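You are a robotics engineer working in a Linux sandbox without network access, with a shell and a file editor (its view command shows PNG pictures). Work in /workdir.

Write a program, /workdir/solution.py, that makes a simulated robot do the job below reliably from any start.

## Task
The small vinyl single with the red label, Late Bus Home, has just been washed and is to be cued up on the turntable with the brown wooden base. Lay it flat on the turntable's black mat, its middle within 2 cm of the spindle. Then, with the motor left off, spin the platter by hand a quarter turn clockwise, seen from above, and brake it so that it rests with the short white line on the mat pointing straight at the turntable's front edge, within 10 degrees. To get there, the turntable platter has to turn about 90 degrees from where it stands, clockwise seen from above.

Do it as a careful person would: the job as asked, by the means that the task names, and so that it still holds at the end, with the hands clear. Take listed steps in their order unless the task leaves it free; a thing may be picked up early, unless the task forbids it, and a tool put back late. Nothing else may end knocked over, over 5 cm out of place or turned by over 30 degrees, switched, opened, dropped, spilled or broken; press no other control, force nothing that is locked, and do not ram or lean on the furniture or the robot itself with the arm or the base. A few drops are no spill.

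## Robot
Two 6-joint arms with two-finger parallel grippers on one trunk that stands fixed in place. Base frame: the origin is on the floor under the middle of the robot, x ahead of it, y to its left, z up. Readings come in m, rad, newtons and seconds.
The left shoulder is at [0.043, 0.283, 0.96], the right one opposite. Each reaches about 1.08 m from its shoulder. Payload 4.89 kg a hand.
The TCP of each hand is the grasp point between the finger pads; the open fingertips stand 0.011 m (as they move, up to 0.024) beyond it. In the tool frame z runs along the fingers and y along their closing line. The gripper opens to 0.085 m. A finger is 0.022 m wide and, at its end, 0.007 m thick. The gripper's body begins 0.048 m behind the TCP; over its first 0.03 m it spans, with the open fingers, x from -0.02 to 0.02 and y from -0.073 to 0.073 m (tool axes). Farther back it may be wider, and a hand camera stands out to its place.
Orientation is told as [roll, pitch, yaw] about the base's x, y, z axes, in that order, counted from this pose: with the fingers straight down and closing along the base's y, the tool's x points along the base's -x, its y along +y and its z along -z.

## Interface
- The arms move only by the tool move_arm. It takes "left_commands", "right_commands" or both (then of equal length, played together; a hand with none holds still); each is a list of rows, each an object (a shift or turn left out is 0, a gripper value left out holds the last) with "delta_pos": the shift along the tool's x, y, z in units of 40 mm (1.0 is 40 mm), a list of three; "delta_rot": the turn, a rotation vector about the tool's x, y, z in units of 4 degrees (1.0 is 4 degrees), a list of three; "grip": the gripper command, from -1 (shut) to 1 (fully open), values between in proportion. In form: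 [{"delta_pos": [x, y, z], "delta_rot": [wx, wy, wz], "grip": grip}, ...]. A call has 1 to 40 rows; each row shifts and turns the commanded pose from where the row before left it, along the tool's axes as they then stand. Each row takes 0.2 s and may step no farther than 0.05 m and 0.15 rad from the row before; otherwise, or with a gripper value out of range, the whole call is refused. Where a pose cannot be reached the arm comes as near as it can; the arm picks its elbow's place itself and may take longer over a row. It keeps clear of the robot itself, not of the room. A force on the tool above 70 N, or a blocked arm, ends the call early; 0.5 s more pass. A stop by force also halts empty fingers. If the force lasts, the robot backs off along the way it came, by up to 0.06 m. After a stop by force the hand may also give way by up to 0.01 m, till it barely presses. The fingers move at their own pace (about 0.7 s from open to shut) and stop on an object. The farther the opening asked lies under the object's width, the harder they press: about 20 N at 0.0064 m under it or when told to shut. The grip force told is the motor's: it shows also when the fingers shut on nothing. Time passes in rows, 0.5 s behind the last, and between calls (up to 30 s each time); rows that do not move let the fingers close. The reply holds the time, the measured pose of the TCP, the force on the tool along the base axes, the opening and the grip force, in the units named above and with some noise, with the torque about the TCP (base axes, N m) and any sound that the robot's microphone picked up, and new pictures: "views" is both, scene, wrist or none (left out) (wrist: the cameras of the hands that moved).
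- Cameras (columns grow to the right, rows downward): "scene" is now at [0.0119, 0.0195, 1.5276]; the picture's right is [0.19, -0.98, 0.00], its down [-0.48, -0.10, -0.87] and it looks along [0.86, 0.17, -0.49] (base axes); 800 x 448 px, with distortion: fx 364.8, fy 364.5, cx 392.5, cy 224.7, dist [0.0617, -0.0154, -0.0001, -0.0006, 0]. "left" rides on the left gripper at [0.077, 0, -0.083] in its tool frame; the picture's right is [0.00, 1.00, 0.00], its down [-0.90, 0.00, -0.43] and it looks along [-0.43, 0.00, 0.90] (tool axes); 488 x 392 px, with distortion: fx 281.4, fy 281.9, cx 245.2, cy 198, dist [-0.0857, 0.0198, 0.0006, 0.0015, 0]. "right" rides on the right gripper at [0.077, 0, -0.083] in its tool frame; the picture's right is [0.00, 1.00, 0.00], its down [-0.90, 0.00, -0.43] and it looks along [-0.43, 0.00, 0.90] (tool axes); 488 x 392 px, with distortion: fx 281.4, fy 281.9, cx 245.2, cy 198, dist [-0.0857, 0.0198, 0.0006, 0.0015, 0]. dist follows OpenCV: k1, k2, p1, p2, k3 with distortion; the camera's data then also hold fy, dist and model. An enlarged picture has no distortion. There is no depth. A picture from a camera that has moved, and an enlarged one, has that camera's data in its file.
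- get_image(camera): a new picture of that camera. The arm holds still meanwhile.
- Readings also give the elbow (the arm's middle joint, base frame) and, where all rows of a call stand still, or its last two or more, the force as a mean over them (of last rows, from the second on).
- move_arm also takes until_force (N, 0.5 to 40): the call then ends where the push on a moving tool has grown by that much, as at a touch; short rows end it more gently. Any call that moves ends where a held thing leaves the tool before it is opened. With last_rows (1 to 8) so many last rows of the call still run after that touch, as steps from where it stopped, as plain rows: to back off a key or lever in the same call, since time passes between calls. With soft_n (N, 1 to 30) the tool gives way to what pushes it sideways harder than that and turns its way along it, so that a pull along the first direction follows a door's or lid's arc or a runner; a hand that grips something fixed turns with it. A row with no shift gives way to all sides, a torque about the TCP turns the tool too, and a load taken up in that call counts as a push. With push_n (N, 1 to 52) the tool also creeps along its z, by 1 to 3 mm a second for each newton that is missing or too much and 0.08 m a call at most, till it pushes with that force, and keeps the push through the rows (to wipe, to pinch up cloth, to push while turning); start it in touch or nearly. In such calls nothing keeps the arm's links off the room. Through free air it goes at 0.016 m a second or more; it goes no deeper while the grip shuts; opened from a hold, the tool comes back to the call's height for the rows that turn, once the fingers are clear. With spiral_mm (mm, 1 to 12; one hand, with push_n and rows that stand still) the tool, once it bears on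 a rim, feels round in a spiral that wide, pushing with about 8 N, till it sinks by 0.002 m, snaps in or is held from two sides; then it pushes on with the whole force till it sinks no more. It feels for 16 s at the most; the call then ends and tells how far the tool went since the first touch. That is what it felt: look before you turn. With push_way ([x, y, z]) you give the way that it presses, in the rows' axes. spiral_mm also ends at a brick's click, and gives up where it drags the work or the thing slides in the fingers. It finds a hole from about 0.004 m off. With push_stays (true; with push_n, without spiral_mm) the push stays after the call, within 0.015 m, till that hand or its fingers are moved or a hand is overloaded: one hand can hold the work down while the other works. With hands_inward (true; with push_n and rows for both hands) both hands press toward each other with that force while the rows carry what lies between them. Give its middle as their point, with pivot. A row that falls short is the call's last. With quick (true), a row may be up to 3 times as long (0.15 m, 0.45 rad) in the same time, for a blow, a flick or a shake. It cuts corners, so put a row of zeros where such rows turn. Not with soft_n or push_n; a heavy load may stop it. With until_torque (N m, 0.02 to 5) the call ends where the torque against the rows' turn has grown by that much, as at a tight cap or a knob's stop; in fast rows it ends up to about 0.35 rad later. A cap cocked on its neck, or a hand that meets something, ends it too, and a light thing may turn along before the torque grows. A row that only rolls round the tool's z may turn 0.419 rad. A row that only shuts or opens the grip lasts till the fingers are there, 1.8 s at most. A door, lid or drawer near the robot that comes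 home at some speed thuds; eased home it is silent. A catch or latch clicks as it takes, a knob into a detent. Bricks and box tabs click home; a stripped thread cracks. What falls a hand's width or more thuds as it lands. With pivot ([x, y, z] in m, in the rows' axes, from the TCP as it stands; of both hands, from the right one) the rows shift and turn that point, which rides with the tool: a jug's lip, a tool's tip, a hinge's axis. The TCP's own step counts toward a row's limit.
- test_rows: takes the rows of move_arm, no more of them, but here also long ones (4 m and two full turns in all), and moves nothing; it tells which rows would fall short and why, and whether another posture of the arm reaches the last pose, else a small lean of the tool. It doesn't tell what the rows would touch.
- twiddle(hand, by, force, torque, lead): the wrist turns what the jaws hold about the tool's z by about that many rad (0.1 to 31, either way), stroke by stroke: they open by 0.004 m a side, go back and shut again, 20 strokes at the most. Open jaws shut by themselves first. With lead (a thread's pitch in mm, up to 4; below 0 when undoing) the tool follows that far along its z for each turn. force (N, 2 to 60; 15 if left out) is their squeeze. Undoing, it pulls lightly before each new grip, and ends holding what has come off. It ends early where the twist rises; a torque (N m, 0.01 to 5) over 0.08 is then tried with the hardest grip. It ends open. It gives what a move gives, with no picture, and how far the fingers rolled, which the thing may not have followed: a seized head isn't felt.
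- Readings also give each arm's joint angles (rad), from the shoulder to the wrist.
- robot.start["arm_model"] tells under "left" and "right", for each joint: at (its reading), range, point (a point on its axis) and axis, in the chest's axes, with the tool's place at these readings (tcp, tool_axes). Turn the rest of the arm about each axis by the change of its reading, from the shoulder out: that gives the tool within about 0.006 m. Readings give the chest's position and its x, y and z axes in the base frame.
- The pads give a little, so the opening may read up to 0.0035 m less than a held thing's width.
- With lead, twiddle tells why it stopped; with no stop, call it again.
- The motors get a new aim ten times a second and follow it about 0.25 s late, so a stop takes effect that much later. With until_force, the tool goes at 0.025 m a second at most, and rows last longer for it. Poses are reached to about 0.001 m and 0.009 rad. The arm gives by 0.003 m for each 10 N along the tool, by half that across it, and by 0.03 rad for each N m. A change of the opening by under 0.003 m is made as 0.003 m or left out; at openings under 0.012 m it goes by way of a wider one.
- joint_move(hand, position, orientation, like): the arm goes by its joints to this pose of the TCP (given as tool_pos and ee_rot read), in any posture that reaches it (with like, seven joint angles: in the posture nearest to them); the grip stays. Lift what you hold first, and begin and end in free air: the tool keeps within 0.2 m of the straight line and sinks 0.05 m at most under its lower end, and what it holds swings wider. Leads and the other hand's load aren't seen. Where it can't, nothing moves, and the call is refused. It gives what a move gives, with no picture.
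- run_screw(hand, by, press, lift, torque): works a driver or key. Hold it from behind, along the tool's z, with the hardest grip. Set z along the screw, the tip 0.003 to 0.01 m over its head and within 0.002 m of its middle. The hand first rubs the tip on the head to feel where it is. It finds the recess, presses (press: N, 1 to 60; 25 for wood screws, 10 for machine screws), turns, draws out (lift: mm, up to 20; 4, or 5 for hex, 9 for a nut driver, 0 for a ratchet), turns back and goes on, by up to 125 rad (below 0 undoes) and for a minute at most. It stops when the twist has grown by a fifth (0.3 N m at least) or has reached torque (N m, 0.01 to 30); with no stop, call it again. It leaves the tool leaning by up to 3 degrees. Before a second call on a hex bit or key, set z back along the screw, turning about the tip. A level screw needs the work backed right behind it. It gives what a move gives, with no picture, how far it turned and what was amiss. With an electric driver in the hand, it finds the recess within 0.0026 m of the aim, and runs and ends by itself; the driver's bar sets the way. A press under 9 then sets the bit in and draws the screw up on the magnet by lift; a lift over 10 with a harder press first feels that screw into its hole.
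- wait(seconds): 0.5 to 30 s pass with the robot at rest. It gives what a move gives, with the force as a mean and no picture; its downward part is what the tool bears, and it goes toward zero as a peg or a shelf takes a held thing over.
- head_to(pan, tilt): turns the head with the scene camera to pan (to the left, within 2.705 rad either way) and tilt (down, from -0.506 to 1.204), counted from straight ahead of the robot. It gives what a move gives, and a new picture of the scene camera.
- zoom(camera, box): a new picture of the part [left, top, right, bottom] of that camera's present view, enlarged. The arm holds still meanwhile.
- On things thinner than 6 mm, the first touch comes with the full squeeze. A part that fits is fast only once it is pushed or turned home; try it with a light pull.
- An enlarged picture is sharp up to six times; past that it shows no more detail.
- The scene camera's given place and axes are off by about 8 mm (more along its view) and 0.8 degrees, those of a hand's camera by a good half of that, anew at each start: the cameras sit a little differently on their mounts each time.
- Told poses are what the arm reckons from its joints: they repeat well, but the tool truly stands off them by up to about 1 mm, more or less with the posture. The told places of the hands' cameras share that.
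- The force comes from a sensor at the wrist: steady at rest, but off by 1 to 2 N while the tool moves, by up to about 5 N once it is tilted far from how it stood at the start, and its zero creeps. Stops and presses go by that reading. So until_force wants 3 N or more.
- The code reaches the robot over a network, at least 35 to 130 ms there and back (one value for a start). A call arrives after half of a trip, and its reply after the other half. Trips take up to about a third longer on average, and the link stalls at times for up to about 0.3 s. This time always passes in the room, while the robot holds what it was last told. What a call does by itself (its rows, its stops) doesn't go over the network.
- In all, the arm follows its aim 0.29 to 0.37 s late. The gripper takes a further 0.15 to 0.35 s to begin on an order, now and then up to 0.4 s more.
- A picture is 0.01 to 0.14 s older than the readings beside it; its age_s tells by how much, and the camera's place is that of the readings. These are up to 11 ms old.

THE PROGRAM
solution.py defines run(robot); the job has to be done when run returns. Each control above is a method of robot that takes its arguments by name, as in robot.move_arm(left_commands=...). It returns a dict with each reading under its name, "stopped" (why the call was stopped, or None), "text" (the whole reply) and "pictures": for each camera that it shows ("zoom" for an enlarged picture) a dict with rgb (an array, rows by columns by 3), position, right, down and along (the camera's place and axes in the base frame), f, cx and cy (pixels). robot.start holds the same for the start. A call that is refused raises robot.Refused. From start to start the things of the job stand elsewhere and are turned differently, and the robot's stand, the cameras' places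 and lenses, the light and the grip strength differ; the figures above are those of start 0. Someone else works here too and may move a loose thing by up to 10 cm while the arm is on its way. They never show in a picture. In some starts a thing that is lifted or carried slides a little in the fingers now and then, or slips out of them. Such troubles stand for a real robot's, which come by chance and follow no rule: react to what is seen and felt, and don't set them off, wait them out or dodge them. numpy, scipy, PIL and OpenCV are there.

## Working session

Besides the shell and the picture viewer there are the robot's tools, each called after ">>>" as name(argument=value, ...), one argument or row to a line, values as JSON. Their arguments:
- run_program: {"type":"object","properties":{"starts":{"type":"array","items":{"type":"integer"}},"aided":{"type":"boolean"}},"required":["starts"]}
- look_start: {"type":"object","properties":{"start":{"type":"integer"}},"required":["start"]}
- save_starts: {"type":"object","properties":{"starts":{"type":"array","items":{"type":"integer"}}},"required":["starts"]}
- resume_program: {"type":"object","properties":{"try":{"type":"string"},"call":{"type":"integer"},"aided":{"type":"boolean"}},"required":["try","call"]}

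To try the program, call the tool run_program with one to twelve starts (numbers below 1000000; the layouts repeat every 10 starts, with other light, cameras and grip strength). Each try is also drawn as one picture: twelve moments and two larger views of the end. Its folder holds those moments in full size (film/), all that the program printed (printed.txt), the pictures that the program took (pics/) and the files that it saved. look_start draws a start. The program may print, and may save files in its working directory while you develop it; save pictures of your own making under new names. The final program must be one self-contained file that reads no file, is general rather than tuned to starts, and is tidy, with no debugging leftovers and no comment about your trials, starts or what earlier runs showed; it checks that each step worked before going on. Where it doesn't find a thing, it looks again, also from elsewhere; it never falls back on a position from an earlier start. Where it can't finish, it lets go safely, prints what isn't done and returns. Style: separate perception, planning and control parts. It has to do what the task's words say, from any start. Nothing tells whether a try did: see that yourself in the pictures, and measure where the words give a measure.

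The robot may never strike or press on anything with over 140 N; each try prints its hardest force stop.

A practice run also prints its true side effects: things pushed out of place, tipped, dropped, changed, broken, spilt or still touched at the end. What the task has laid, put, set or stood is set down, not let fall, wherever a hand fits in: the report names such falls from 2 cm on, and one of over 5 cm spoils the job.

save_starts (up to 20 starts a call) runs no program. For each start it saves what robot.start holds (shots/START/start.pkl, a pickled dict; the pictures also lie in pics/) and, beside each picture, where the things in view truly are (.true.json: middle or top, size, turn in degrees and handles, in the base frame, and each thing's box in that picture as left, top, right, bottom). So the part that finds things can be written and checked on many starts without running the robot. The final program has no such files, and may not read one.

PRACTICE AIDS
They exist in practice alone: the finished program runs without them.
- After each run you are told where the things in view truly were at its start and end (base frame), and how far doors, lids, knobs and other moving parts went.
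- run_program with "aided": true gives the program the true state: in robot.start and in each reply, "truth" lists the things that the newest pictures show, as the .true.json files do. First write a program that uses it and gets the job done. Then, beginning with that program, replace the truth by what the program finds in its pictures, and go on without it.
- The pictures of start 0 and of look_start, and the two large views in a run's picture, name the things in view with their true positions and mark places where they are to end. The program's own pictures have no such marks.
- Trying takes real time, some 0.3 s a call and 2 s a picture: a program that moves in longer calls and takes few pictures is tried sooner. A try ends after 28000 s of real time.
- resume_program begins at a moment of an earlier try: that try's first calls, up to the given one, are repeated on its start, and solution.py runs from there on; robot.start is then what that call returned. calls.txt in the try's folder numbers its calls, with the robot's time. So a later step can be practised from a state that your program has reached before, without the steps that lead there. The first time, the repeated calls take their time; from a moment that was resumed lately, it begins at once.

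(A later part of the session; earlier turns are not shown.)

>>> run_program(
  starts=[400,401,402,403,404,405,406,407],
  aided=true,
)

```text
start 400: the program ran to its end; ended at 91 s after 58 calls; force stops 0; side effects: none; picture: runs/013_start400/film.png
truly, at the start (base frame, m): vinyl single middle [0.8, 0.22, 0.933], turned 180.0 degrees; turntable mat top [0.81, -0.18, 0.914], turned -90.0 degrees; turntable platter middle [0.81, -0.18, 0.906], turned to 0.0 degrees (shut 0.0, open 360.0); turntable speed switch middle [0.675, -0.32, 0.902], turned to -7.0 degrees (shut -7.0, open 7.0); turntable motor switch middle [0.675, -0.04, 0.902], turned to -7.0 degrees (shut -7.0, open 7.0); washer vacuum switch middle [0.675, 0.25, 0.922], turned to -7.0 degrees (shut -7.0, open 7.0); fluid pump button middle [0.678, 0.19, 0.923], slid to -0.0 (shut 0.0, open 0.008); washer motor switch middle [0.675, 0.31, 0.922], turned to -7.0 degrees (shut -7.0, open 7.0); duplicator rewind button middle [0.689, 0.41, 0.898], slid to -0.0 (shut 0.0, open 0.003); velvet lip middle [0.768, 0.085, 0.937], slid to -0.0 (shut 0.0, open 0.003); washer platter middle [0.8, 0.22, 0.926], turned to 0.0 degrees (shut 0.0, open 360.0); tone arm middle [0.84, -0.38, 0.948], turned to 9.0 degrees (shut 0.0, open 9.0); copy start button middle [0.689, 0.445, 0.898], slid to -0.0 (shut 0.0, open 0.003); record level knob middle [0.698, -0.545, 0.967], turned to 135.0 degrees (shut 0.0, open 270.0); suction wand middle [0.819, 0.085, 0.947], turned to 0.0 degrees (shut 0.0, open 72.0); record washer middle [0.78, 0.19, 0.905], turned -90.0 degrees
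truly, at the end (base frame, m): vinyl single middle [0.809, -0.182, 0.915], turned 90.0 degrees; turntable mat top [0.81, -0.18, 0.914], turned 179.0 degrees; turntable platter middle [0.81, -0.18, 0.906], turned to 90.7 degrees (shut 0.0, open 360.0); record level knob middle [0.698, -0.545, 0.967], turned to 135.0 degrees (shut 0.0, open 270.0); copy start button middle [0.689, 0.445, 0.898], slid to -0.0 (shut 0.0, open 0.003); duplicator rewind button middle [0.689, 0.41, 0.898], slid to -0.0 (shut 0.0, open 0.003); tape machine rewind button middle [0.7, -0.665, 0.962], slid to -0.0 (shut 0.0, open 0.003); washer motor switch middle [0.675, 0.31, 0.922], turned to -7.0 degrees (shut -7.0, open 7.0); turntable speed switch middle [0.675, -0.32, 0.902], turned to -7.0 degrees (shut -7.0, open 7.0); duplicator power switch middle [0.687, 0.625, 0.9], turned to -7.0 degrees (shut -7.0, open 7.0); tape machine fast forward button middle [0.7, -0.711, 0.962], slid to -0.0 (shut 0.0, open 0.003); washer vacuum switch middle [0.675, 0.25, 0.922], turned to -7.0 degrees (shut -7.0, open 7.0); tape machine play button middle [0.7, -0.757, 0.962], slid to -0.0 (shut 0.0, open 0.003)
truly, parts that move: turntable platter turns from 0 (shut) to 360 (open) degrees: 0 at the start, 0 to 91.1 on the way, 90.7 at the end; turntable speed switch turns from -7 (shut) to 7 (open) degrees: -7 at the start, -7 to -7 on the way, -7 at the end; turntable motor switch turns from -7 (shut) to 7 (open) degrees: -7 at the start, -7 to -7 on the way, -7 at the end; washer vacuum switch turns from -7 (shut) to 7 (open) degrees: -7 at the start, -7 to -7 on the way, -7 at the end; fluid pump button slides from 0 (shut) to 8 (open) mm: -0 at the start, -0 to -0 on the way, -0 at the end; washer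 motor switch turns from -7 (shut) to 7 (open) degrees: -7 at the start, -7 to -7 on the way, -7 at the end; duplicator rewind button slides from 0 (shut) to 3 (open) mm: -0 at the start, -0 to -0 on the way, -0 at the end; velvet lip slides from 0 (shut) to 3 (open) mm: -0 at the start, -0 to -0 on the way, -0 at the end
FAULT ('abort', 0.5)
Setback: forced abort.
Done: the single lies on the mat and the white line points at the front.

start 401: the program ran to its end; ended at 60 s after 36 calls; force stops 0; side effects: none; picture: runs/013_start401/film.png
truly, at the start (base frame, m): vinyl single middle [0.8, 0.17, 0.933], turned 180.0 degrees; turntable mat top [0.81, -0.23, 0.914], turned -90.0 degrees; turntable platter middle [0.81, -0.23, 0.906], turned to 0.0 degrees (shut 0.0, open 360.0); washer vacuum switch middle [0.675, 0.2, 0.922], turned to -7.0 degrees (shut -7.0, open 7.0); washer motor switch middle [0.675, 0.26, 0.922], turned to -7.0 degrees (shut -7.0, open 7.0); fluid pump button middle [0.678, 0.14, 0.923], slid to -0.0 (shut 0.0, open 0.008); turntable motor switch middle [0.675, -0.09, 0.902], turned to -7.0 degrees (shut -7.0, open 7.0); turntable speed switch middle [0.675, -0.37, 0.902], turned to -7.0 degrees (shut -7.0, open 7.0); duplicator rewind button middle [0.689, 0.36, 0.898], slid to -0.0 (shut 0.0, open 0.003); copy start button middle [0.689, 0.395, 0.898], slid to -0.0 (shut 0.0, open 0.003); washer platter middle [0.8, 0.17, 0.926], turned to 0.0 degrees (shut 0.0, open 360.0); velvet lip middle [0.768, 0.035, 0.937], slid to -0.0 (shut 0.0, open 0.003); record washer middle [0.78, 0.14, 0.905], turned -90.0 degrees; suction wand middle [0.819, 0.035, 0.947], turned to 0.0 degrees (shut 0.0, open 72.0);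 tone arm middle [0.84, -0.43, 0.948], turned to 9.0 degrees (shut 0.0, open 9.0)
truly, at the end (base frame, m): vinyl single middle [0.8, 0.169, 0.933], turned 180.0 degrees; turntable mat top [0.81, -0.23, 0.914], turned -90.0 degrees; turntable platter middle [0.81, -0.23, 0.906], turned to 0.0 degrees (shut 0.0, open 360.0); record level knob middle [0.698, -0.595, 0.967], turned to 135.0 degrees (shut 0.0, open 270.0); turntable speed switch middle [0.675, -0.37, 0.902], turned to -7.0 degrees (shut -7.0, open 7.0); duplicator power switch middle [0.687, 0.575, 0.9], turned to -7.0 degrees (shut -7.0, open 7.0); copy start button middle [0.689, 0.395, 0.898], slid to -0.0 (shut 0.0, open 0.003); duplicator rewind button middle [0.689, 0.36, 0.898], slid to -0.0 (shut 0.0, open 0.003); tape machine rewind button middle [0.7, -0.715, 0.962], slid to -0.0 (shut 0.0, open 0.003); washer motor switch middle [0.675, 0.26, 0.922], turned to -7.0 degrees (shut -7.0, open 7.0); erase button middle [0.68, 0.69, 0.888], slid to -0.0 (shut 0.0, open 0.003); tape machine fast forward button middle [0.7, -0.761, 0.962], slid to -0.0 (shut 0.0, open 0.003)
truly, parts that move: turntable platter turns from 0 (shut) to 360 (open) degrees: 0 at the start, 0 to 0 on the way, 0 at the end; washer vacuum switch turns from -7 (shut) to 7 (open) degrees: -7 at the start, -7 to -7 on the way, -7 at the end; washer motor switch turns from -7 (shut) to 7 (open) degrees: -7 at the start, -7 to -7 on the way, -7 at the end; fluid pump button slides from 0 (shut) to 8 (open) mm: -0 at the start, -0 to -0 on the way, -0 at the end; turntable motor switch turns from -7 (shut) to 7 (open) degrees: -7 at the start, -7 to -7 on the way, -7 at the end; turntable speed switch turns from -7 (shut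) to 7 (open) degrees: -7 at the start, -7 to -7 on the way, -7 at the end; duplicator rewind button slides from 0 (shut) to 3 (open) mm: -0 at the start, -0 to -0 on the way, -0 at the end; copy start button slides from 0 (shut) to 3 (open) mm: -0 at the start, -0 to -0 on the way, -0 at the end
FAULT ('giveup', 0.0)
Setback: forced abort.
Setback: forced give-up.
Setback: forced give-up.
Setback: forced give-up.
Setback: forced give-up.
Setback: forced give-up.
Setback: forced give-up.
Setback: forced give-up.
Not done: the single is not laid on the mat, and the platter is not turned.

start 402: the program ran to its end; ended at 61 s after 37 calls; force stops 0; side effects: none; picture: runs/013_start402/film.png
truly, at the start (base frame, m): vinyl single middle [0.8, 0.22, 0.933], turned 180.0 degrees; turntable mat top [0.81, -0.18, 0.914], turned -90.0 degrees; turntable platter middle [0.81, -0.18, 0.906], turned to 0.0 degrees (shut 0.0, open 360.0); washer vacuum switch middle [0.675, 0.25, 0.922], turned to -7.0 degrees (shut -7.0, open 7.0); fluid pump button middle [0.678, 0.19, 0.923], slid to -0.0 (shut 0.0, open 0.008); turntable speed switch middle [0.675, -0.32, 0.902], turned to -7.0 degrees (shut -7.0, open 7.0); washer motor switch middle [0.675, 0.31, 0.922], turned to -7.0 degrees (shut -7.0, open 7.0); turntable motor switch middle [0.675, -0.04, 0.902], turned to -7.0 degrees (shut -7.0, open 7.0); duplicator rewind button middle [0.689, 0.41, 0.898], slid to -0.0 (shut 0.0, open 0.003); velvet lip middle [0.768, 0.085, 0.937], slid to -0.0 (shut 0.0, open 0.003); washer platter middle [0.8, 0.22, 0.926], turned to 0.0 degrees (shut 0.0, open 360.0); record level knob middle [0.698, -0.545, 0.967], turned to 135.0 degrees (shut 0.0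, open 270.0); copy start button middle [0.689, 0.445, 0.898], slid to -0.0 (shut 0.0, open 0.003); tone arm middle [0.84, -0.38, 0.948], turned to 9.0 degrees (shut 0.0, open 9.0); suction wand middle [0.819, 0.085, 0.947], turned to 0.0 degrees (shut 0.0, open 72.0); record washer middle [0.78, 0.19, 0.905], turned -90.0 degrees
truly, at the end (base frame, m): vinyl single middle [0.8, -0.016, 0.916], turned 178.0 degrees; turntable mat top [0.81, -0.18, 0.914], turned -90.0 degrees; turntable platter middle [0.81, -0.18, 0.906], turned to -0.2 degrees (shut 0.0, open 360.0); record level knob middle [0.698, -0.545, 0.967], turned to 135.0 degrees (shut 0.0, open 270.0); copy start button middle [0.689, 0.445, 0.898], slid to -0.0 (shut 0.0, open 0.003); tape machine rewind button middle [0.7, -0.665, 0.962], slid to -0.0 (shut 0.0, open 0.003); duplicator rewind button middle [0.689, 0.41, 0.898], slid to -0.0 (shut 0.0, open 0.003); washer motor switch middle [0.675, 0.31, 0.922], turned to -7.0 degrees (shut -7.0, open 7.0); turntable speed switch middle [0.675, -0.32, 0.902], turned to -7.0 degrees (shut -7.0, open 7.0); duplicator power switch middle [0.687, 0.625, 0.9], turned to -7.0 degrees (shut -7.0, open 7.0); tape machine fast forward button middle [0.7, -0.711, 0.962], slid to -0.0 (shut 0.0, open 0.003); washer vacuum switch middle [0.675, 0.25, 0.922], turned to -7.0 degrees (shut -7.0, open 7.0); tape machine play button middle [0.7, -0.757, 0.962], slid to -0.0 (shut 0.0, open 0.003)
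truly, parts that move: turntable platter turns from 0 (shut) to 360 (open) degrees: 0 at the start, -0.2 to 0 on the way, -0.2 at the end; washer vacuum switch turns from -7 (shut) to 7 (open) degrees: -7 at the start, -7 to -7 on the way, -7 at the end; fluid pump button slides from 0 (shut) to 8 (open) mm: -0 at the start, -0 to -0 on the way, -0 at the end; turntable speed switch turns from -7 (shut) to 7 (open) degrees: -7 at the start, -7 to -7 on the way, -7 at the end; washer motor switch turns from -7 (shut) to 7 (open) degrees: -7 at the start, -7 to -7 on the way, -7 at the end; turntable motor switch turns from -7 (shut) to 7 (open) degrees: -7 at the start, -7 to -7 on the way, -7 at the end; duplicator rewind button slides from 0 (shut) to 3 (open) mm: -0 at the start, -0 to -0 on the way, -0 at the end; velvet lip slides from 0 (shut) to 3 (open) mm: -0 at the start, -0 to -0 on the way, -0 at the end
FAULT ('giveup', 0.55)
Setback: forced abort.
Setback: forced give-up.
Setback: forced give-up.
Setback: forced give-up.
Setback: forced give-up.
Setback: forced give-up.
Setback: forced give-up.
Setback: forced give-up.
Not done: the single is not laid on the mat, and the platter is not turned.

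start 403: the program ran to its end; ended at 110 s after 69 calls; force stops 0; side effects: none; picture: runs/013_start403/film.png
truly, at the start (base frame, m): vinyl single middle [0.8, 0.22, 0.933], turned 180.0 degrees; turntable mat top [0.81, -0.18, 0.914], turned -90.0 degrees; turntable platter middle [0.81, -0.18, 0.906], turned to 0.0 degrees (shut 0.0, open 360.0); washer vacuum switch middle [0.675, 0.25, 0.922], turned to -7.0 degrees (shut -7.0, open 7.0); washer motor switch middle [0.675, 0.31, 0.922], turned to -7.0 degrees (shut -7.0, open 7.0); fluid pump button middle [0.678, 0.19, 0.923], slid to -0.0 (shut 0.0, open 0.008); turntable speed switch middle [0.675, -0.32, 0.902], turned to -7.0 degrees (shut -7.0, open 7.0); duplicator rewind button middle [0.689, 0.41, 0.898], slid to -0.0 (shut 0.0, open 0.003); turntable motor switch middle [0.675, -0.04, 0.902], turned to -7.0 degrees (shut -7.0, open 7.0); copy start button middle [0.689, 0.445, 0.898], slid to -0.0 (shut 0.0, open 0.003); washer platter middle [0.8, 0.22, 0.926], turned to 0.0 degrees (shut 0.0, open 360.0); velvet lip middle [0.768, 0.085, 0.937], slid to -0.0 (shut 0.0, open 0.003); record washer middle [0.78, 0.19, 0.905], turned -90.0 degrees; tone arm middle [0.84, -0.38, 0.948], turned to 9.0 degrees (shut 0.0, open 9.0); suction wand middle [0.819, 0.085, 0.947], turned to 0.0 degrees (shut 0.0, open 72.0); record level knob middle [0.698, -0.545, 0.967], turned to 135.0 degrees (shut 0.0, open 270.0)
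truly, at the end (base frame, m): vinyl single middle [0.81, -0.183, 0.915], turned 89.0 degrees; turntable mat top [0.81, -0.18, 0.914], turned 179.0 degrees; turntable platter middle [0.81, -0.18, 0.906], turned to 90.6 degrees (shut 0.0, open 360.0); record level knob middle [0.698, -0.545, 0.967], turned to 135.0 degrees (shut 0.0, open 270.0); copy start button middle [0.689, 0.445, 0.898], slid to -0.0 (shut 0.0, open 0.003); duplicator rewind button middle [0.689, 0.41, 0.898], slid to -0.0 (shut 0.0, open 0.003); tape machine rewind button middle [0.7, -0.665, 0.962], slid to -0.0 (shut 0.0, open 0.003); washer motor switch middle [0.675, 0.31, 0.922], turned to -7.0 degrees (shut -7.0, open 7.0); turntable speed switch middle [0.675, -0.32, 0.902], turned to -7.0 degrees (shut -7.0, open 7.0); duplicator power switch middle [0.687, 0.625, 0.9], turned to -7.0 degrees (shut -7.0, open 7.0); tape machine fast forward button middle [0.7, -0.711, 0.962], slid to -0.0 (shut 0.0, open 0.003); washer vacuum switch middle [0.675, 0.25, 0.922], turned to -7.0 degrees (shut -7.0, open 7.0); tape machine play button middle [0.7, -0.757, 0.962], slid to -0.0 (shut 0.0, open 0.003)
truly, parts that move: turntable platter turns from 0 (shut) to 360 (open) degrees: 0 at the start, 0 to 90.6 on the way, 90.6 at the end; washer vacuum switch turns from -7 (shut) to 7 (open) degrees: -7 at the start, -7 to -7 on the way, -7 at the end; washer motor switch turns from -7 (shut) to 7 (open) degrees: -7 at the start, -7 to -7 on the way, -7 at the end; fluid pump button slides from 0 (shut) to 8 (open) mm: -0 at the start, -0 to -0 on the way, -0 at the end; turntable speed switch turns from -7 (shut) to 7 (open) degrees: -7 at the start, -7 to -7 on the way, -7 at the end; duplicator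 rewind button slides from 0 (shut) to 3 (open) mm: -0 at the start, -0 to -0 on the way, -0 at the end; turntable motor switch turns from -7 (shut) to 7 (open) degrees: -7 at the start, -7 to -7 on the way, -7 at the end; copy start button slides from 0 (shut) to 3 (open) mm: -0 at the start, -0 to -0 on the way, -0 at the end
FAULT ('stroke', -20)
Setback: the white line does not rest pointing at the front.
Done: the single lies on the mat and the white line points at the front.

start 404: the program ran to its end; ended at 111 s after 68 calls; force stops 0; side effects: none; picture: runs/013_start404/film.png
truly, at the start (base frame, m): vinyl single middle [0.8, 0.22, 0.933], turned 180.0 degrees; turntable mat top [0.81, -0.18, 0.914], turned -90.0 degrees; turntable platter middle [0.81, -0.18, 0.906], turned to 0.0 degrees (shut 0.0, open 360.0); washer motor switch middle [0.675, 0.31, 0.922], turned to -7.0 degrees (shut -7.0, open 7.0); washer vacuum switch middle [0.675, 0.25, 0.922], turned to -7.0 degrees (shut -7.0, open 7.0); fluid pump button middle [0.678, 0.19, 0.923], slid to -0.0 (shut 0.0, open 0.008); duplicator rewind button middle [0.689, 0.41, 0.898], slid to -0.0 (shut 0.0, open 0.003); copy start button middle [0.689, 0.445, 0.898], slid to -0.0 (shut 0.0, open 0.003); washer platter middle [0.8, 0.22, 0.926], turned to 0.0 degrees (shut 0.0, open 360.0); turntable speed switch middle [0.675, -0.32, 0.902], turned to -7.0 degrees (shut -7.0, open 7.0); velvet lip middle [0.768, 0.085, 0.937], slid to -0.0 (shut 0.0, open 0.003); record washer middle [0.78, 0.19, 0.905], turned -90.0 degrees; suction wand middle [0.819, 0.085, 0.947], turned to 0.0 degrees (shut 0.0, open 72.0); cassette duplicator middle [0.75, 0.52, 0.858], turned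 -90.0 degrees; turntable motor switch middle [0.675, -0.04, 0.902], turned to -7.0 degrees (shut -7.0, open 7.0); duplicator power switch middle [0.687, 0.625, 0.9], turned to -7.0 degrees (shut -7.0, open 7.0)
truly, at the end (base frame, m): vinyl single middle [0.81, -0.182, 0.915], turned 89.0 degrees; turntable mat top [0.81, -0.18, 0.914], turned 179.0 degrees; turntable platter middle [0.81, -0.18, 0.906], turned to 91.1 degrees (shut 0.0, open 360.0); record level knob middle [0.698, -0.545, 0.967], turned to 135.0 degrees (shut 0.0, open 270.0); copy start button middle [0.689, 0.445, 0.898], slid to -0.0 (shut 0.0, open 0.003); duplicator rewind button middle [0.689, 0.41, 0.898], slid to -0.0 (shut 0.0, open 0.003); tape machine rewind button middle [0.7, -0.665, 0.962], slid to -0.0 (shut 0.0, open 0.003); washer motor switch middle [0.675, 0.31, 0.922], turned to -7.0 degrees (shut -7.0, open 7.0); turntable speed switch middle [0.675, -0.32, 0.902], turned to -7.0 degrees (shut -7.0, open 7.0); duplicator power switch middle [0.687, 0.625, 0.9], turned to -7.0 degrees (shut -7.0, open 7.0); tape machine fast forward button middle [0.7, -0.711, 0.962], slid to -0.0 (shut 0.0, open 0.003); washer vacuum switch middle [0.675, 0.25, 0.922], turned to -7.0 degrees (shut -7.0, open 7.0); tape machine play button middle [0.7, -0.757, 0.962], slid to -0.0 (shut 0.0, open 0.003)
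truly, parts that move: turntable platter turns from 0 (shut) to 360 (open) degrees: 0 at the start, -0.1 to 105 on the way, 91.1 at the end; washer motor switch turns from -7 (shut) to 7 (open) degrees: -7 at the start, -7 to -7 on the way, -7 at the end; washer vacuum switch turns from -7 (shut) to 7 (open) degrees: -7 at the start, -7 to -7 on the way, -7 at the end; fluid pump button slides from 0 (shut) to 8 (open) mm: -0 at the start, -0 to -0 on the way, -0 at the end; duplicator rewind button slides from 0 (shut) to 3 (open) mm: -0 at the start, -0 to -0 on the way, -0 at the end; copy start button slides from 0 (shut) to 3 (open) mm: -0 at the start, -0 to -0 on the way, -0 at the end; washer platter turns from 0 (shut) to 360 (open) degrees: 0 at the start, 0 to 0 on the way, 0 at the end; turntable speed switch turns from -7 (shut) to 7 (open) degrees: -7 at the start, -7 to -7 on the way, -7 at the end
FAULT ('stroke', 15)
Setback: the white line does not rest pointing at the front.
Done: the single lies on the mat and the white line points at the front.

start 405: the program ran to its end; ended at 134 s after 91 calls; force stops 0; side effects: none; picture: runs/013_start405/film.png
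truly, at the start (base frame, m): vinyl single middle [0.8, 0.22, 0.933], turned 180.0 degrees; turntable mat top [0.81, -0.18, 0.914], turned -90.0 degrees; turntable platter middle [0.81, -0.18, 0.906], turned to 0.0 degrees (shut 0.0, open 360.0); washer motor switch middle [0.675, 0.31, 0.922], turned to -7.0 degrees (shut -7.0, open 7.0); washer vacuum switch middle [0.675, 0.25, 0.922], turned to -7.0 degrees (shut -7.0, open 7.0); fluid pump button middle [0.678, 0.19, 0.923], slid to -0.0 (shut 0.0, open 0.008); duplicator rewind button middle [0.689, 0.41, 0.898], slid to -0.0 (shut 0.0, open 0.003); copy start button middle [0.689, 0.445, 0.898], slid to -0.0 (shut 0.0, open 0.003); washer platter middle [0.8, 0.22, 0.926], turned to 0.0 degrees (shut 0.0, open 360.0); turntable speed switch middle [0.675, -0.32, 0.902], turned to -7.0 degrees (shut -7.0, open 7.0); record washer middle [0.78, 0.19, 0.905], turned -90.0 degrees; velvet lip middle [0.768, 0.085, 0.937], slid to -0.0 (shut 0.0, open 0.003); suction wand middle [0.819, 0.085, 0.947], turned to 0.0 degrees (shut 0.0, open 72.0); cassette duplicator middle [0.75, 0.52, 0.858], turned -90.0 degrees; turntable motor switch middle [0.675, -0.04, 0.902], turned to -7.0 degrees (shut -7.0, open 7.0); duplicator power switch middle [0.687, 0.625, 0.9], turned to -7.0 degrees (shut -7.0, open 7.0)
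truly, at the end (base frame, m): vinyl single middle [0.809, -0.18, 0.915], turned 82.0 degrees; turntable mat top [0.81, -0.18, 0.914], turned -180.0 degrees; turntable platter middle [0.81, -0.18, 0.906], turned to 90.0 degrees (shut 0.0, open 360.0); record level knob middle [0.698, -0.545, 0.967], turned to 135.0 degrees (shut 0.0, open 270.0); copy start button middle [0.689, 0.445, 0.898], slid to -0.0 (shut 0.0, open 0.003); tape machine rewind button middle [0.7, -0.665, 0.962], slid to -0.0 (shut 0.0, open 0.003); duplicator rewind button middle [0.689, 0.41, 0.898], slid to -0.0 (shut 0.0, open 0.003); washer motor switch middle [0.675, 0.31, 0.922], turned to -7.0 degrees (shut -7.0, open 7.0); turntable speed switch middle [0.675, -0.32, 0.902], turned to -7.0 degrees (shut -7.0, open 7.0); duplicator power switch middle [0.687, 0.625, 0.9], turned to -7.0 degrees (shut -7.0, open 7.0); tape machine fast forward button middle [0.7, -0.711, 0.962], slid to -0.0 (shut 0.0, open 0.003); washer vacuum switch middle [0.675, 0.25, 0.922], turned to -7.0 degrees (shut -7.0, open 7.0); tape machine play button middle [0.7, -0.757, 0.962], slid to -0.0 (shut 0.0, open 0.003)
truly, parts that move: turntable platter turns from 0 (shut) to 360 (open) degrees: 0 at the start, -0.1 to 90.3 on the way, 90 at the end; washer motor switch turns from -7 (shut) to 7 (open) degrees: -7 at the start, -7 to -7 on the way, -7 at the end; washer vacuum switch turns from -7 (shut) to 7 (open) degrees: -7 at the start, -7 to -6.9 on the way, -7 at the end; fluid pump button slides from 0 (shut) to 8 (open) mm: -0 at the start, -0 to -0 on the way, -0 at the end; duplicator rewind button slides from 0 (shut) to 3 (open) mm: -0 at the start, -0 to -0 on the way, -0 at the end; copy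 start button slides from 0 (shut) to 3 (open) mm: -0 at the start, -0 to -0 on the way, -0 at the end; washer platter turns from 0 (shut) to 360 (open) degrees: 0 at the start, 0 to 0.1 on the way, 0.1 at the end; turntable speed switch turns from -7 (shut) to 7 (open) degrees: -7 at the start, -7 to -7 on the way, -7 at the end
FAULT ('move', (-0.05, 0.0))
Setback: forced drop.
Done: the single lies on the mat and the white line points at the front.

start 406: the program ran to its end; ended at 139 s after 92 calls; force stops 0; side effects: none; picture: runs/013_start406/film.png
truly, at the start (base frame, m): vinyl single middle [0.8, 0.22, 0.933], turned 180.0 degrees; turntable mat top [0.81, -0.18, 0.914], turned -90.0 degrees; turntable platter middle [0.81, -0.18, 0.906], turned to 0.0 degrees (shut 0.0, open 360.0); turntable speed switch middle [0.675, -0.32, 0.902], turned to -7.0 degrees (shut -7.0, open 7.0); turntable motor switch middle [0.675, -0.04, 0.902], turned to -7.0 degrees (shut -7.0, open 7.0); washer vacuum switch middle [0.675, 0.25, 0.922], turned to -7.0 degrees (shut -7.0, open 7.0); washer motor switch middle [0.675, 0.31, 0.922], turned to -7.0 degrees (shut -7.0, open 7.0); fluid pump button middle [0.678, 0.19, 0.923], slid to -0.0 (shut 0.0, open 0.008); duplicator rewind button middle [0.689, 0.41, 0.898], slid to -0.0 (shut 0.0, open 0.003); copy start button middle [0.689, 0.445, 0.898], slid to -0.0 (shut 0.0, open 0.003); tone arm middle [0.84, -0.38, 0.948], turned to 9.0 degrees (shut 0.0, open 9.0); record level knob middle [0.698, -0.545, 0.967], turned to 135.0 degrees (shut 0.0, open 270.0); washer platter middle [0.8, 0.22, 0.926], turned to 0.0 degrees (shut 0.0, open 360.0); velvet lip middle [0.768, 0.085,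 0.937], slid to -0.0 (shut 0.0, open 0.003); reel tape machine left meter needle middle [0.755, -0.537, 0.962], turned to -0.0 degrees (shut 0.0, open 80.0)
truly, at the end (base frame, m): vinyl single middle [0.809, -0.181, 0.915], turned 77.0 degrees; turntable mat top [0.81, -0.18, 0.914], turned -179.0 degrees; turntable platter middle [0.81, -0.18, 0.906], turned to 88.5 degrees (shut 0.0, open 360.0); record level knob middle [0.698, -0.545, 0.967], turned to 135.0 degrees (shut 0.0, open 270.0); copy start button middle [0.689, 0.445, 0.898], slid to -0.0 (shut 0.0, open 0.003); tape machine rewind button middle [0.7, -0.665, 0.962], slid to -0.0 (shut 0.0, open 0.003); duplicator rewind button middle [0.689, 0.41, 0.898], slid to -0.0 (shut 0.0, open 0.003); washer motor switch middle [0.675, 0.31, 0.922], turned to -7.0 degrees (shut -7.0, open 7.0); turntable speed switch middle [0.675, -0.32, 0.902], turned to -7.0 degrees (shut -7.0, open 7.0); duplicator power switch middle [0.687, 0.625, 0.9], turned to -7.0 degrees (shut -7.0, open 7.0); tape machine fast forward button middle [0.7, -0.711, 0.962], slid to -0.0 (shut 0.0, open 0.003); washer vacuum switch middle [0.675, 0.25, 0.922], turned to -7.0 degrees (shut -7.0, open 7.0); tape machine play button middle [0.7, -0.757, 0.962], slid to -0.0 (shut 0.0, open 0.003)
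truly, parts that move: turntable platter turns from 0 (shut) to 360 (open) degrees: 0 at the start, -0.1 to 88.6 on the way, 88.5 at the end; turntable speed switch turns from -7 (shut) to 7 (open) degrees: -7 at the start, -7 to -7 on the way, -7 at the end; turntable motor switch turns from -7 (shut) to 7 (open) degrees: -7 at the start, -7 to -7 on the way, -7 at the end; washer vacuum switch turns from -7 (shut) to 7 (open) degrees: -7 at the start, -7 to -7 on the way, -7 at the end; washer motor switch turns from -7 (shut) to 7 (open) degrees: -7 at the start, -7 to -7 on the way, -7 at the end; fluid pump button slides from 0 (shut) to 8 (open) mm: -0 at the start, -0 to -0 on the way, -0 at the end; duplicator rewind button slides from 0 (shut) to 3 (open) mm: -0 at the start, -0 to -0 on the way, -0 at the end; copy start button slides from 0 (shut) to 3 (open) mm: -0 at the start, -0 to -0 on the way, -0 at the end
FAULT ('move', (0.03, 0.04))
Setback: forced drop.
Done: the single lies on the mat and the white line points at the front.

start 407: the program ran to its end; ended at 160 s after 138 calls; force stops 0; side effects: single red tipped; single red doesn't lie flat; picture: runs/013_start407/film.png
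truly, at the start (base frame, m): vinyl single middle [0.8, 0.17, 0.933], turned 180.0 degrees; turntable mat top [0.81, -0.23, 0.914], turned -90.0 degrees; turntable platter middle [0.81, -0.23, 0.906], turned to 0.0 degrees (shut 0.0, open 360.0); washer vacuum switch middle [0.675, 0.2, 0.922], turned to -7.0 degrees (shut -7.0, open 7.0); washer motor switch middle [0.675, 0.26, 0.922], turned to -7.0 degrees (shut -7.0, open 7.0); fluid pump button middle [0.678, 0.14, 0.923], slid to -0.0 (shut 0.0, open 0.008); turntable speed switch middle [0.675, -0.37, 0.902], turned to -7.0 degrees (shut -7.0, open 7.0); duplicator rewind button middle [0.689, 0.36, 0.898], slid to -0.0 (shut 0.0, open 0.003); turntable motor switch middle [0.675, -0.09, 0.902], turned to -7.0 degrees (shut -7.0, open 7.0); washer platter middle [0.8, 0.17, 0.926], turned to 0.0 degrees (shut 0.0, open 360.0); copy start button middle [0.689, 0.395, 0.898], slid to -0.0 (shut 0.0, open 0.003); velvet lip middle [0.768, 0.035, 0.937], slid to -0.0 (shut 0.0, open 0.003); record washer middle [0.78, 0.14, 0.905], turned -90.0 degrees; suction wand middle [0.819, 0.035, 0.947], turned to 0.0 degrees (shut 0.0, open 72.0)
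truly, at the end (base frame, m): vinyl single middle [0.741, -0.021, 0.897], turned -174.0 degrees; turntable mat top [0.81, -0.23, 0.914], turned -90.0 degrees; turntable platter middle [0.81, -0.23, 0.906], turned to 0.0 degrees (shut 0.0, open 360.0); record level knob middle [0.698, -0.595, 0.967], turned to 135.0 degrees (shut 0.0, open 270.0); turntable speed switch middle [0.675, -0.37, 0.902], turned to -7.0 degrees (shut -7.0, open 7.0); tape machine rewind button middle [0.7, -0.715, 0.962], slid to -0.0 (shut 0.0, open 0.003); washer motor switch middle [0.675, 0.26, 0.922], turned to -7.0 degrees (shut -7.0, open 7.0); tape machine fast forward button middle [0.7, -0.761, 0.962], slid to -0.0 (shut 0.0, open 0.003)
truly, parts that move: turntable platter turns from 0 (shut) to 360 (open) degrees: 0 at the start, 0 to 0 on the way, 0 at the end; washer vacuum switch turns from -7 (shut) to 7 (open) degrees: -7 at the start, -7 to -7 on the way, -7 at the end; washer motor switch turns from -7 (shut) to 7 (open) degrees: -7 at the start, -7 to -7 on the way, -7 at the end; fluid pump button slides from 0 (shut) to 8 (open) mm: -0 at the start, -0 to -0 on the way, -0 at the end; turntable speed switch turns from -7 (shut) to 7 (open) degrees: -7 at the start, -7 to -7 on the way, -7 at the end; duplicator rewind button slides from 0 (shut) to 3 (open) mm: -0 at the start, -0 to -0 on the way, -0 at the end; turntable motor switch turns from -7 (shut) to 7 (open) degrees: -7 at the start, -7 to -7 on the way, -7 at the end; washer platter turns from 0 (shut) to 360 (open) degrees: 0 at the start, 0 to 0.7 on the way, 0.7 at the end
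FAULT ('move', (-0.02, -0.05))
Setback: forced drop.
Setback: the single is not seen to lie along the fingers.
Setback: the left hand was stopped: stopped in row 9 (left hand): the held thing left the tool; the commanded pose is now the measured one.
Setback: the single with the red label is not to be seen.
Setback: the single with the red label is not to be seen.
Setback: the single with the red label is not to be seen.
Setback: the single with the red label is not to be seen.
Setback: the single with the red label is not to be seen.
Not done: the single is not laid on the mat, and the platter is not turned.
```

```bash
cd /workdir && sed -n 20,90p runs/013_start407/log.txt | cut -c1-230; ls runs/013_start407/pics | head -80
```

```text
SURVEY [0.801 0.17  0.934] 0.1 [-0.002 -0.     1.   ] truth ([0.8, 0.17, 0.933], 0) mat [ 0.809 -0.23   0.916]
PICK (np.float64(-90.0), np.float64(25.0), np.float64(0.002924617122693429))
lay_single/take/open_to 26.0 l [0.8098, 0.331, 1.0431] [0.1, 1.3, -0.3] 0.0215 ([0.8, 0.17, 0.933], 0) 0.0 
take/move/follow 27.9 l [0.8015, 0.2858, 0.9831] [0.6, 1.6, 0.1] 0.0215 ([0.8, 0.17, 0.933], 0) 0.0 
take/check_unmoved/from_hand None get_image ([0.8, 0.17, 0.933], 0) 0.0 
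lay_single/take/follow 30.1 l [0.8016, 0.286, 0.9476] [0.8, 1.4, 0.5] 0.0215 ([0.8, 0.17, 0.933], 0) 0.0 
take/move/follow 33.1 l [0.8016, 0.2393, 0.9477] [0.3, 1.8, -0.5] 0.0215 ([0.8, 0.167, 0.936], 4) 0.0 
take/move/follow 34.6 l [0.8017, 0.2397, 0.9617] [0.2, 1.1, -1.0] 0.0215 ([0.8, 0.166, 0.939], 9) 0.0 
lay_single/take/open_to 36.4 l [0.8018, 0.2396, 0.9616] [0.6, 1.3, -0.8] 0.0025 ([0.8, 0.164, 0.942], 14) 0.0 
take/move/follow 37.7 l [0.8017, 0.2397, 0.992] [0.7, 1.2, -1.0] 0.0025 ([0.8, 0.164, 0.972], 14) 0.0 
inspect/close_up/zoom None zoom ([0.8, 0.164, 0.972], 14) 0.0 
set_down/move/follow 39.7 l [0.7816, 0.1893, 0.9914] [1.4, 1.8, 1.2] 0.0025 ([0.78, 0.113, 0.973], 13) 0.0 
set_down/drop/open_to 41.2 l [0.7815, 0.1891, 0.9912] [0.3, 1.6, -0.8] 0.0505 ([0.78, 0.116, 0.962], 5) 0.0 
lay_single/set_down/drop 42.8 wait ([0.78, 0.116, 0.962], 5) 0.0 
set_down/drop/follow 43.8 l [0.7816, 0.2279, 1.0012] [0.3, 1.6, -0.7] 0.0505 ([0.78, 0.141, 0.946], 20) 0.0 
set_down/drop/open_to 45.7 l [0.7816, 0.2279, 1.0014] [0.3, 1.3, -0.6] 0.0 ([0.779, 0.123, 0.937], 13) 0.0 
lay_single/clear_hands/open_to 47.2 l [0.7817, 0.2279, 1.0008] [-0.1, 1.1, -0.6] 0.022 ([0.779, 0.123, 0.937], 13) 0.0 
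lay_single/clear_hands/follow 49.9 l [0.7814, 0.2766, 1.0124] [0.0, 1.4, -0.6] 0.022 ([0.779, 0.123, 0.937], 13) 0.0 
park/move/follow 51.2 l [0.7811, 0.2766, 1.0703] [0.7, 1.2, -0.5] 0.022 ([0.779, 0.123, 0.937], 13) 0.0 
park/move/follow 54.4 l [0.4493, 0.4805, 1.198] [-0.1, 0.0, -0.5] 0.022 ([0.779, 0.123, 0.937], 13) 0.0 
survey/search/turn 55.4 head_to ([0.779, 0.123, 0.937], 13) 0.0 
inspect/close_up/zoom None zoom ([0.779, 0.123, 0.937], 13) 0.0 
inspect/close_up/zoom None zoom ([0.779, 0.123, 0.937], 13) 0.0 
inspect/close_up/zoom None zoom ([0.779, 0.123, 0.937], 13) 0.0 
survey/survey/open_to 57.7 l [0.4494, 0.4801, 1.1982] [0.3, 0.2, -0.5] 0.0853 ([0.779, 0.123, 0.937], 13) 0.0 
survey/move/follow 61.5 l [0.7669, 0.1221, 1.1133] [0.2, 0.4, -0.3] 0.0853 ([0.779, 0.123, 0.937], 13) 0.0 
survey/survey/from_hand None get_image ([0.779, 0.123, 0.937], 13) 0.0 
survey/move/follow 64.3 l [0.6616, -0.1442, 1.1193] [0.1, -0.4, -1.2] 0.0853 ([0.779, 0.123, 0.937], 13) 0.0 
survey/survey/from_hand None get_image ([0.779, 0.123, 0.937], 13) 0.0 
survey/move/follow 67.6 l [0.7295, -0.0773, 1.1176] [-0.1, 0.2, -0.5] 0.0853 ([0.779, 0.123, 0.937], 13) 0.0 
survey/survey/from_hand None get_image ([0.779, 0.123, 0.937], 13) 0.0 
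survey/move/follow 70.5 l [0.7316, 0.2116, 1.0822] [0.6, -0.4, -0.7] 0.0853 ([0.779, 0.123, 0.937], 13) 0.0 
survey/survey/from_hand None get_image ([0.779, 0.123, 0.937], 13) 0.0 
survey/move/follow 72.9 l [0.7827, 0.267, 1.0386] [0.3, 0.6, -0.3] 0.0853 ([0.779, 0.123, 0.937], 13) 0.0 
survey/survey/from_hand None get_image ([0.779, 0.123, 0.937], 13) 0.0 
inspect/close_up/zoom None zoom ([0.779, 0.123, 0.937], 13) 0.0 
SURVEY [0.78  0.122 0.938] 13.5 [-0.064 -0.225  0.972] truth ([0.779, 0.123, 0.937], 13) mat [ 0.809 -0.229  0.915]
PICK (np.float64(-87.0), np.float64(45.0), np.float64(0.003701142705009094))
lay_single/take/open_to 75.2 l [0.7826, 0.2669, 1.0387] [0.5, 0.8, -0.2] 0.0225 ([0.779, 0.123, 0.937], 13) 0.0 
take/move/follow 77.1 l [0.7765, 0.2217, 1.0116] [0.8, 0.8, -0.5] 0.0225 ([0.779, 0.123, 0.937], 13) 0.0 
take/check_unmoved/from_hand None get_image ([0.779, 0.123, 0.937], 13) 0.0 
lay_single/take/follow 79.3 l [0.7785, 0.2302, 0.9788] [0.4, 0.6, -0.2] 0.0225 ([0.779, 0.123, 0.937], 13) 0.0 
take/move/follow 82.1 l [0.7788, 0.1868, 0.9686] [0.2, 1.7, -0.8] 0.0225 ([0.771, 0.101, 0.935], 12) 0.0 
take/move/follow 84.6 l [0.7759, 0.1702, 1.0087] [0.1, 1.2, -0.8] 0.0225 ([0.766, 0.089, 0.956], 27) 0.0 
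lay_single/take/open_to 85.9 l [0.7758, 0.1715, 1.0096] [-0.8, 3.8, 1.5] 0.0027 ([0.762, 0.09, 0.96], 30) 0.0 
take/move/follow 87.2 l [0.7758, 0.1704, 1.0375] [0.2, 2.1, -2.9] 0.0027 ([0.762, 0.095, 0.978], 39) 0.0 
inspect/close_up/zoom None zoom ([0.762, 0.095, 0.978], 39) 0.0 
take/measure_hold/open_to 88.3 l [0.7758, 0.1705, 1.038] [0.2, 2.2, -3.1] 0.0027 ([0.762, 0.096, 0.978], 39) 0.0 
inspect/close_up/zoom None zoom ([0.762, 0.096, 0.978], 39) 0.0 
take/measure_hold/open_to 89.3 l [0.7756, 0.1705, 1.0383] [0.2, 2.4, -2.8] 0.0027 ([0.762, 0.096, 0.978], 39) 0.0 
inspect/close_up/zoom None zoom ([0.762, 0.096, 0.978], 39) 0.0 
take/measure_hold/open_to 90.3 l [0.7756, 0.1706, 1.0383] [0.3, 2.5, -2.6] 0.0027 ([0.762, 0.096, 0.978], 39) 0.0 
inspect/close_up/zoom None zoom ([0.762, 0.096, 0.978], 39) 0.0 
set_down/move/follow 92.2 l [0.7759, 0.1812, 1.0602] [0.4, 3.9, -1.8] 0.0073 ([0.762, 0.107, 1.0], 43) 0.0 
set_down/move/follow 93.2 l [0.7759, 0.1797, 1.059] [1.1, 5.4, -0.9] 0.0075 ([0.762, 0.106, 0.998], 43) 0.0 
set_down/holds/open_to 94.1 l [0.7758, 0.1795, 1.0589] [1.0, 5.2, -0.6] 0.0075 ([0.762, 0.106, 0.998], 43) 0.0 
set_down/holds/open_to 95.0 l [0.7758, 0.1795, 1.0589] [0.8, 5.1, -0.7] 0.0075 ([0.762, 0.106, 0.998], 43) 0.0 
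set_down/holds/open_to 96.0 l [0.7757, 0.1794, 1.0589] [0.9, 5.0, -0.8] 0.0075 ([0.762, 0.106, 0.998], 43) 0.0 
set_down/holds/open_to 96.9 l [0.7757, 0.1794, 1.0589] [0.6, 5.2, -0.7] 0.0075 ([0.761, 0.106, 0.998], 43) 0.0 
set_down/move/follow 99.2 l [0.7967, -0.0336, 1.0645] [0.2, 1.5, -0.6] 0.0 ([0.73, -0.017, 0.905], 116) 0.0 stopped in row 9 (left hand): the held thing left the tool; the comman
lay_single/clear_hands/open_to 100.5 l [0.7967, -0.034, 1.0643] [0.8, 1.7, -0.5] 0.022 ([0.741, -0.021, 0.897], 116) 0.0 
park/move/follow 101.5 l [0.7968, -0.0341, 1.07] [0.7, 1.5, -0.8] 0.022 ([0.741, -0.021, 0.897], 116) 0.0 
park/move/follow 105.6 l [0.4505, 0.4799, 1.2] [1.1, -0.1, -0.6] 0.022 ([0.741, -0.021, 0.897], 116) 0.0 
survey/search/turn 106.7 head_to ([0.741, -0.021, 0.897], 116) 0.0 
survey/search/zoom None zoom ([0.741, -0.021, 0.897], 116) 0.0 
survey/search/turn 108.2 head_to ([0.741, -0.021, 0.897], 116) 0.0 
survey/search/zoom None zoom ([0.741, -0.021, 0.897], 116) 0.0 
survey/search/turn 110.1 head_to ([0.741, -0.021, 0.897], 116) 0.0 
survey/search/zoom None zoom ([0.741, -0.021, 0.897], 116) 0.0 
survey/search/turn 111.6 head_to ([0.741, -0.021, 0.897], 116) 0.0 
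survey/search/zoom None zoom ([0.741, -0.021, 0.897], 116) 0.0 
000_left.json
000_left.png
000_right.json
000_right.png
000_scene.json
000_scene.png
003_scene.json
003_scene.png
004_zoom.json
004_zoom.png
005_scene.json
005_scene.png
006_zoom.json
006_zoom.png
007_zoom.json
007_zoom.png
011_left.json
011_left.png
013_left.json
013_left.png
016_left.json
016_left.png
018_left.json
018_left.png
021_left.json
021_left.png
022_zoom.json
022_zoom.png
025_left.json
025_left.png
033_zoom.json
033_zoom.png
045_scene.json
045_scene.png
046_zoom.json
046_zoom.png
047_zoom.json
047_zoom.png
048_zoom.json
048_zoom.png
052_left.json
052_left.png
054_left.json
054_left.png
057_left.json
057_left.png
059_left.json
059_left.png
062_left.json
062_left.png
063_zoom.json
063_zoom.png
066_left.json
066_left.png
074_zoom.json
074_zoom.png
076_zoom.json
076_zoom.png
078_zoom.json
078_zoom.png
081_zoom.json
081_zoom.png
094_scene.json
094_scene.png
095_zoom.json
095_zoom.png
096_scene.json
096_scene.png
097_zoom.json
097_zoom.png
098_scene.json
098_scene.png
099_zoom.json
099_zoom.png
100_scene.json
100_scene.png
101_zoom.json
101_zoom.png
102_scene.json
102_scene.png
```

View /workdir/runs/013_start407/film.png

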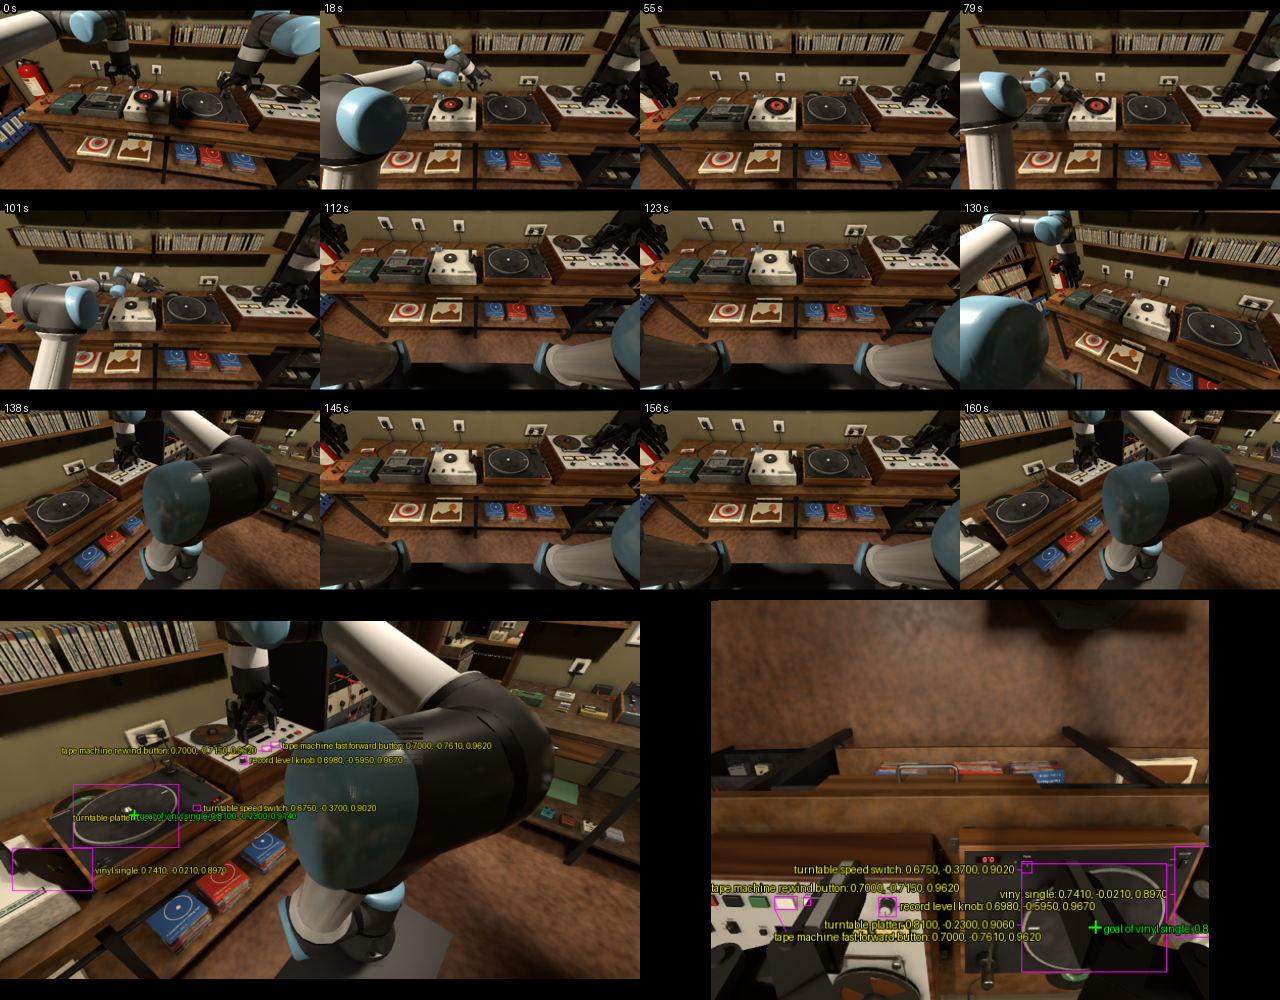

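```bash
cd /workdir && python3 - <<'EOF'
from PIL import Image
ims=[Image.open(f'runs/013_start407/pics/{n}.png') for n in ('063_zoom','066_left','074_zoom','081_zoom')]
W=640
ims=[i.resize((W,int(i.height*W/i.width))) for i in ims]
H=max(i.height for i in ims)
m=Image.new('RGB',(2*W,2*H))
for k,i in enumerate(ims): m.paste(i,((k%2)*W,(k//2)*H))
m.save('/tmp/m407.png')
EOF
grep -n "" runs/010_start200/log.txt | sed -n 22,40p | cut -c1-220
```

```text
22:pick/move/follow 27.4 l [0.8003, 0.3366, 0.9821] [1.8, 0.5, -0.4] 0.0224 ([0.8, 0.22, 0.933], 0) 0.0 
23:pick/check_unmoved/from_hand None get_image ([0.8, 0.22, 0.933], 0) 0.0 
24:lay_single/pick/follow 29.6 l [0.8004, 0.3368, 0.9471] [1.8, 0.7, -0.7] 0.0224 ([0.8, 0.22, 0.933], 0) 0.0 
25:pick/move/follow 32.5 l [0.8006, 0.2905, 0.9471] [1.9, 0.3, -0.9] 0.0224 ([0.8, 0.218, 0.936], 4) 0.0 
26:pick/move/follow 34.1 l [0.8006, 0.2908, 0.9607] [2.3, -0.3, -1.2] 0.0224 ([0.8, 0.216, 0.939], 9) 0.0 
27:lay_single/pick/open_to 35.6 l [0.8003, 0.2898, 0.9609] [2.4, -0.8, 0.8] 0.0025 ([0.8, 0.214, 0.942], 14) 0.0 
28:pick/move/follow 36.9 l [0.8005, 0.2901, 0.991] [2.5, 0.4, -1.4] 0.0072 ([0.799, 0.217, 0.96], 24) 0.0 
29:park/move/follow 38.7 l [0.8003, 0.3386, 1.003] [2.1, -0.1, -1.1] 0.0025 ([0.799, 0.262, 0.984], 14) 0.0 
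30:park/move/follow 42.4 l [0.4496, 0.4799, 1.1992] [0.6, -0.2, -0.3] 0.0025 ([0.449, 0.481, 1.109], 90) 0.0 
31:park/move/follow 43.4 r [0.4496, -0.4795, 1.2006] [-0.4, 0.2, -1.0] 0.0851 ([0.449, 0.481, 1.109], 91) 0.0 
32:survey/search/turn 44.4 head_to ([0.449, 0.481, 1.109], 91) 0.0 
33:survey/search/zoom None zoom ([0.449, 0.481, 1.109], 91) 0.0 
34:survey/search/turn 45.9 head_to ([0.449, 0.481, 1.109], 91) 0.0 
35:survey/search/zoom None zoom ([0.449, 0.481, 1.109], 91) 0.0 
36:survey/search/turn 47.7 head_to ([0.449, 0.481, 1.109], 91) 0.0 
37:survey/search/zoom None zoom ([0.449, 0.481, 1.109], 91) 0.0 
38:survey/search/turn 49.2 head_to ([0.449, 0.481, 1.109], 91) 0.0 
39:survey/search/zoom None zoom ([0.449, 0.481, 1.109], 91) 0.0 
40:survey/search/turn 51.1 head_to ([0.449, 0.481, 1.109], 91) 0.0 
```

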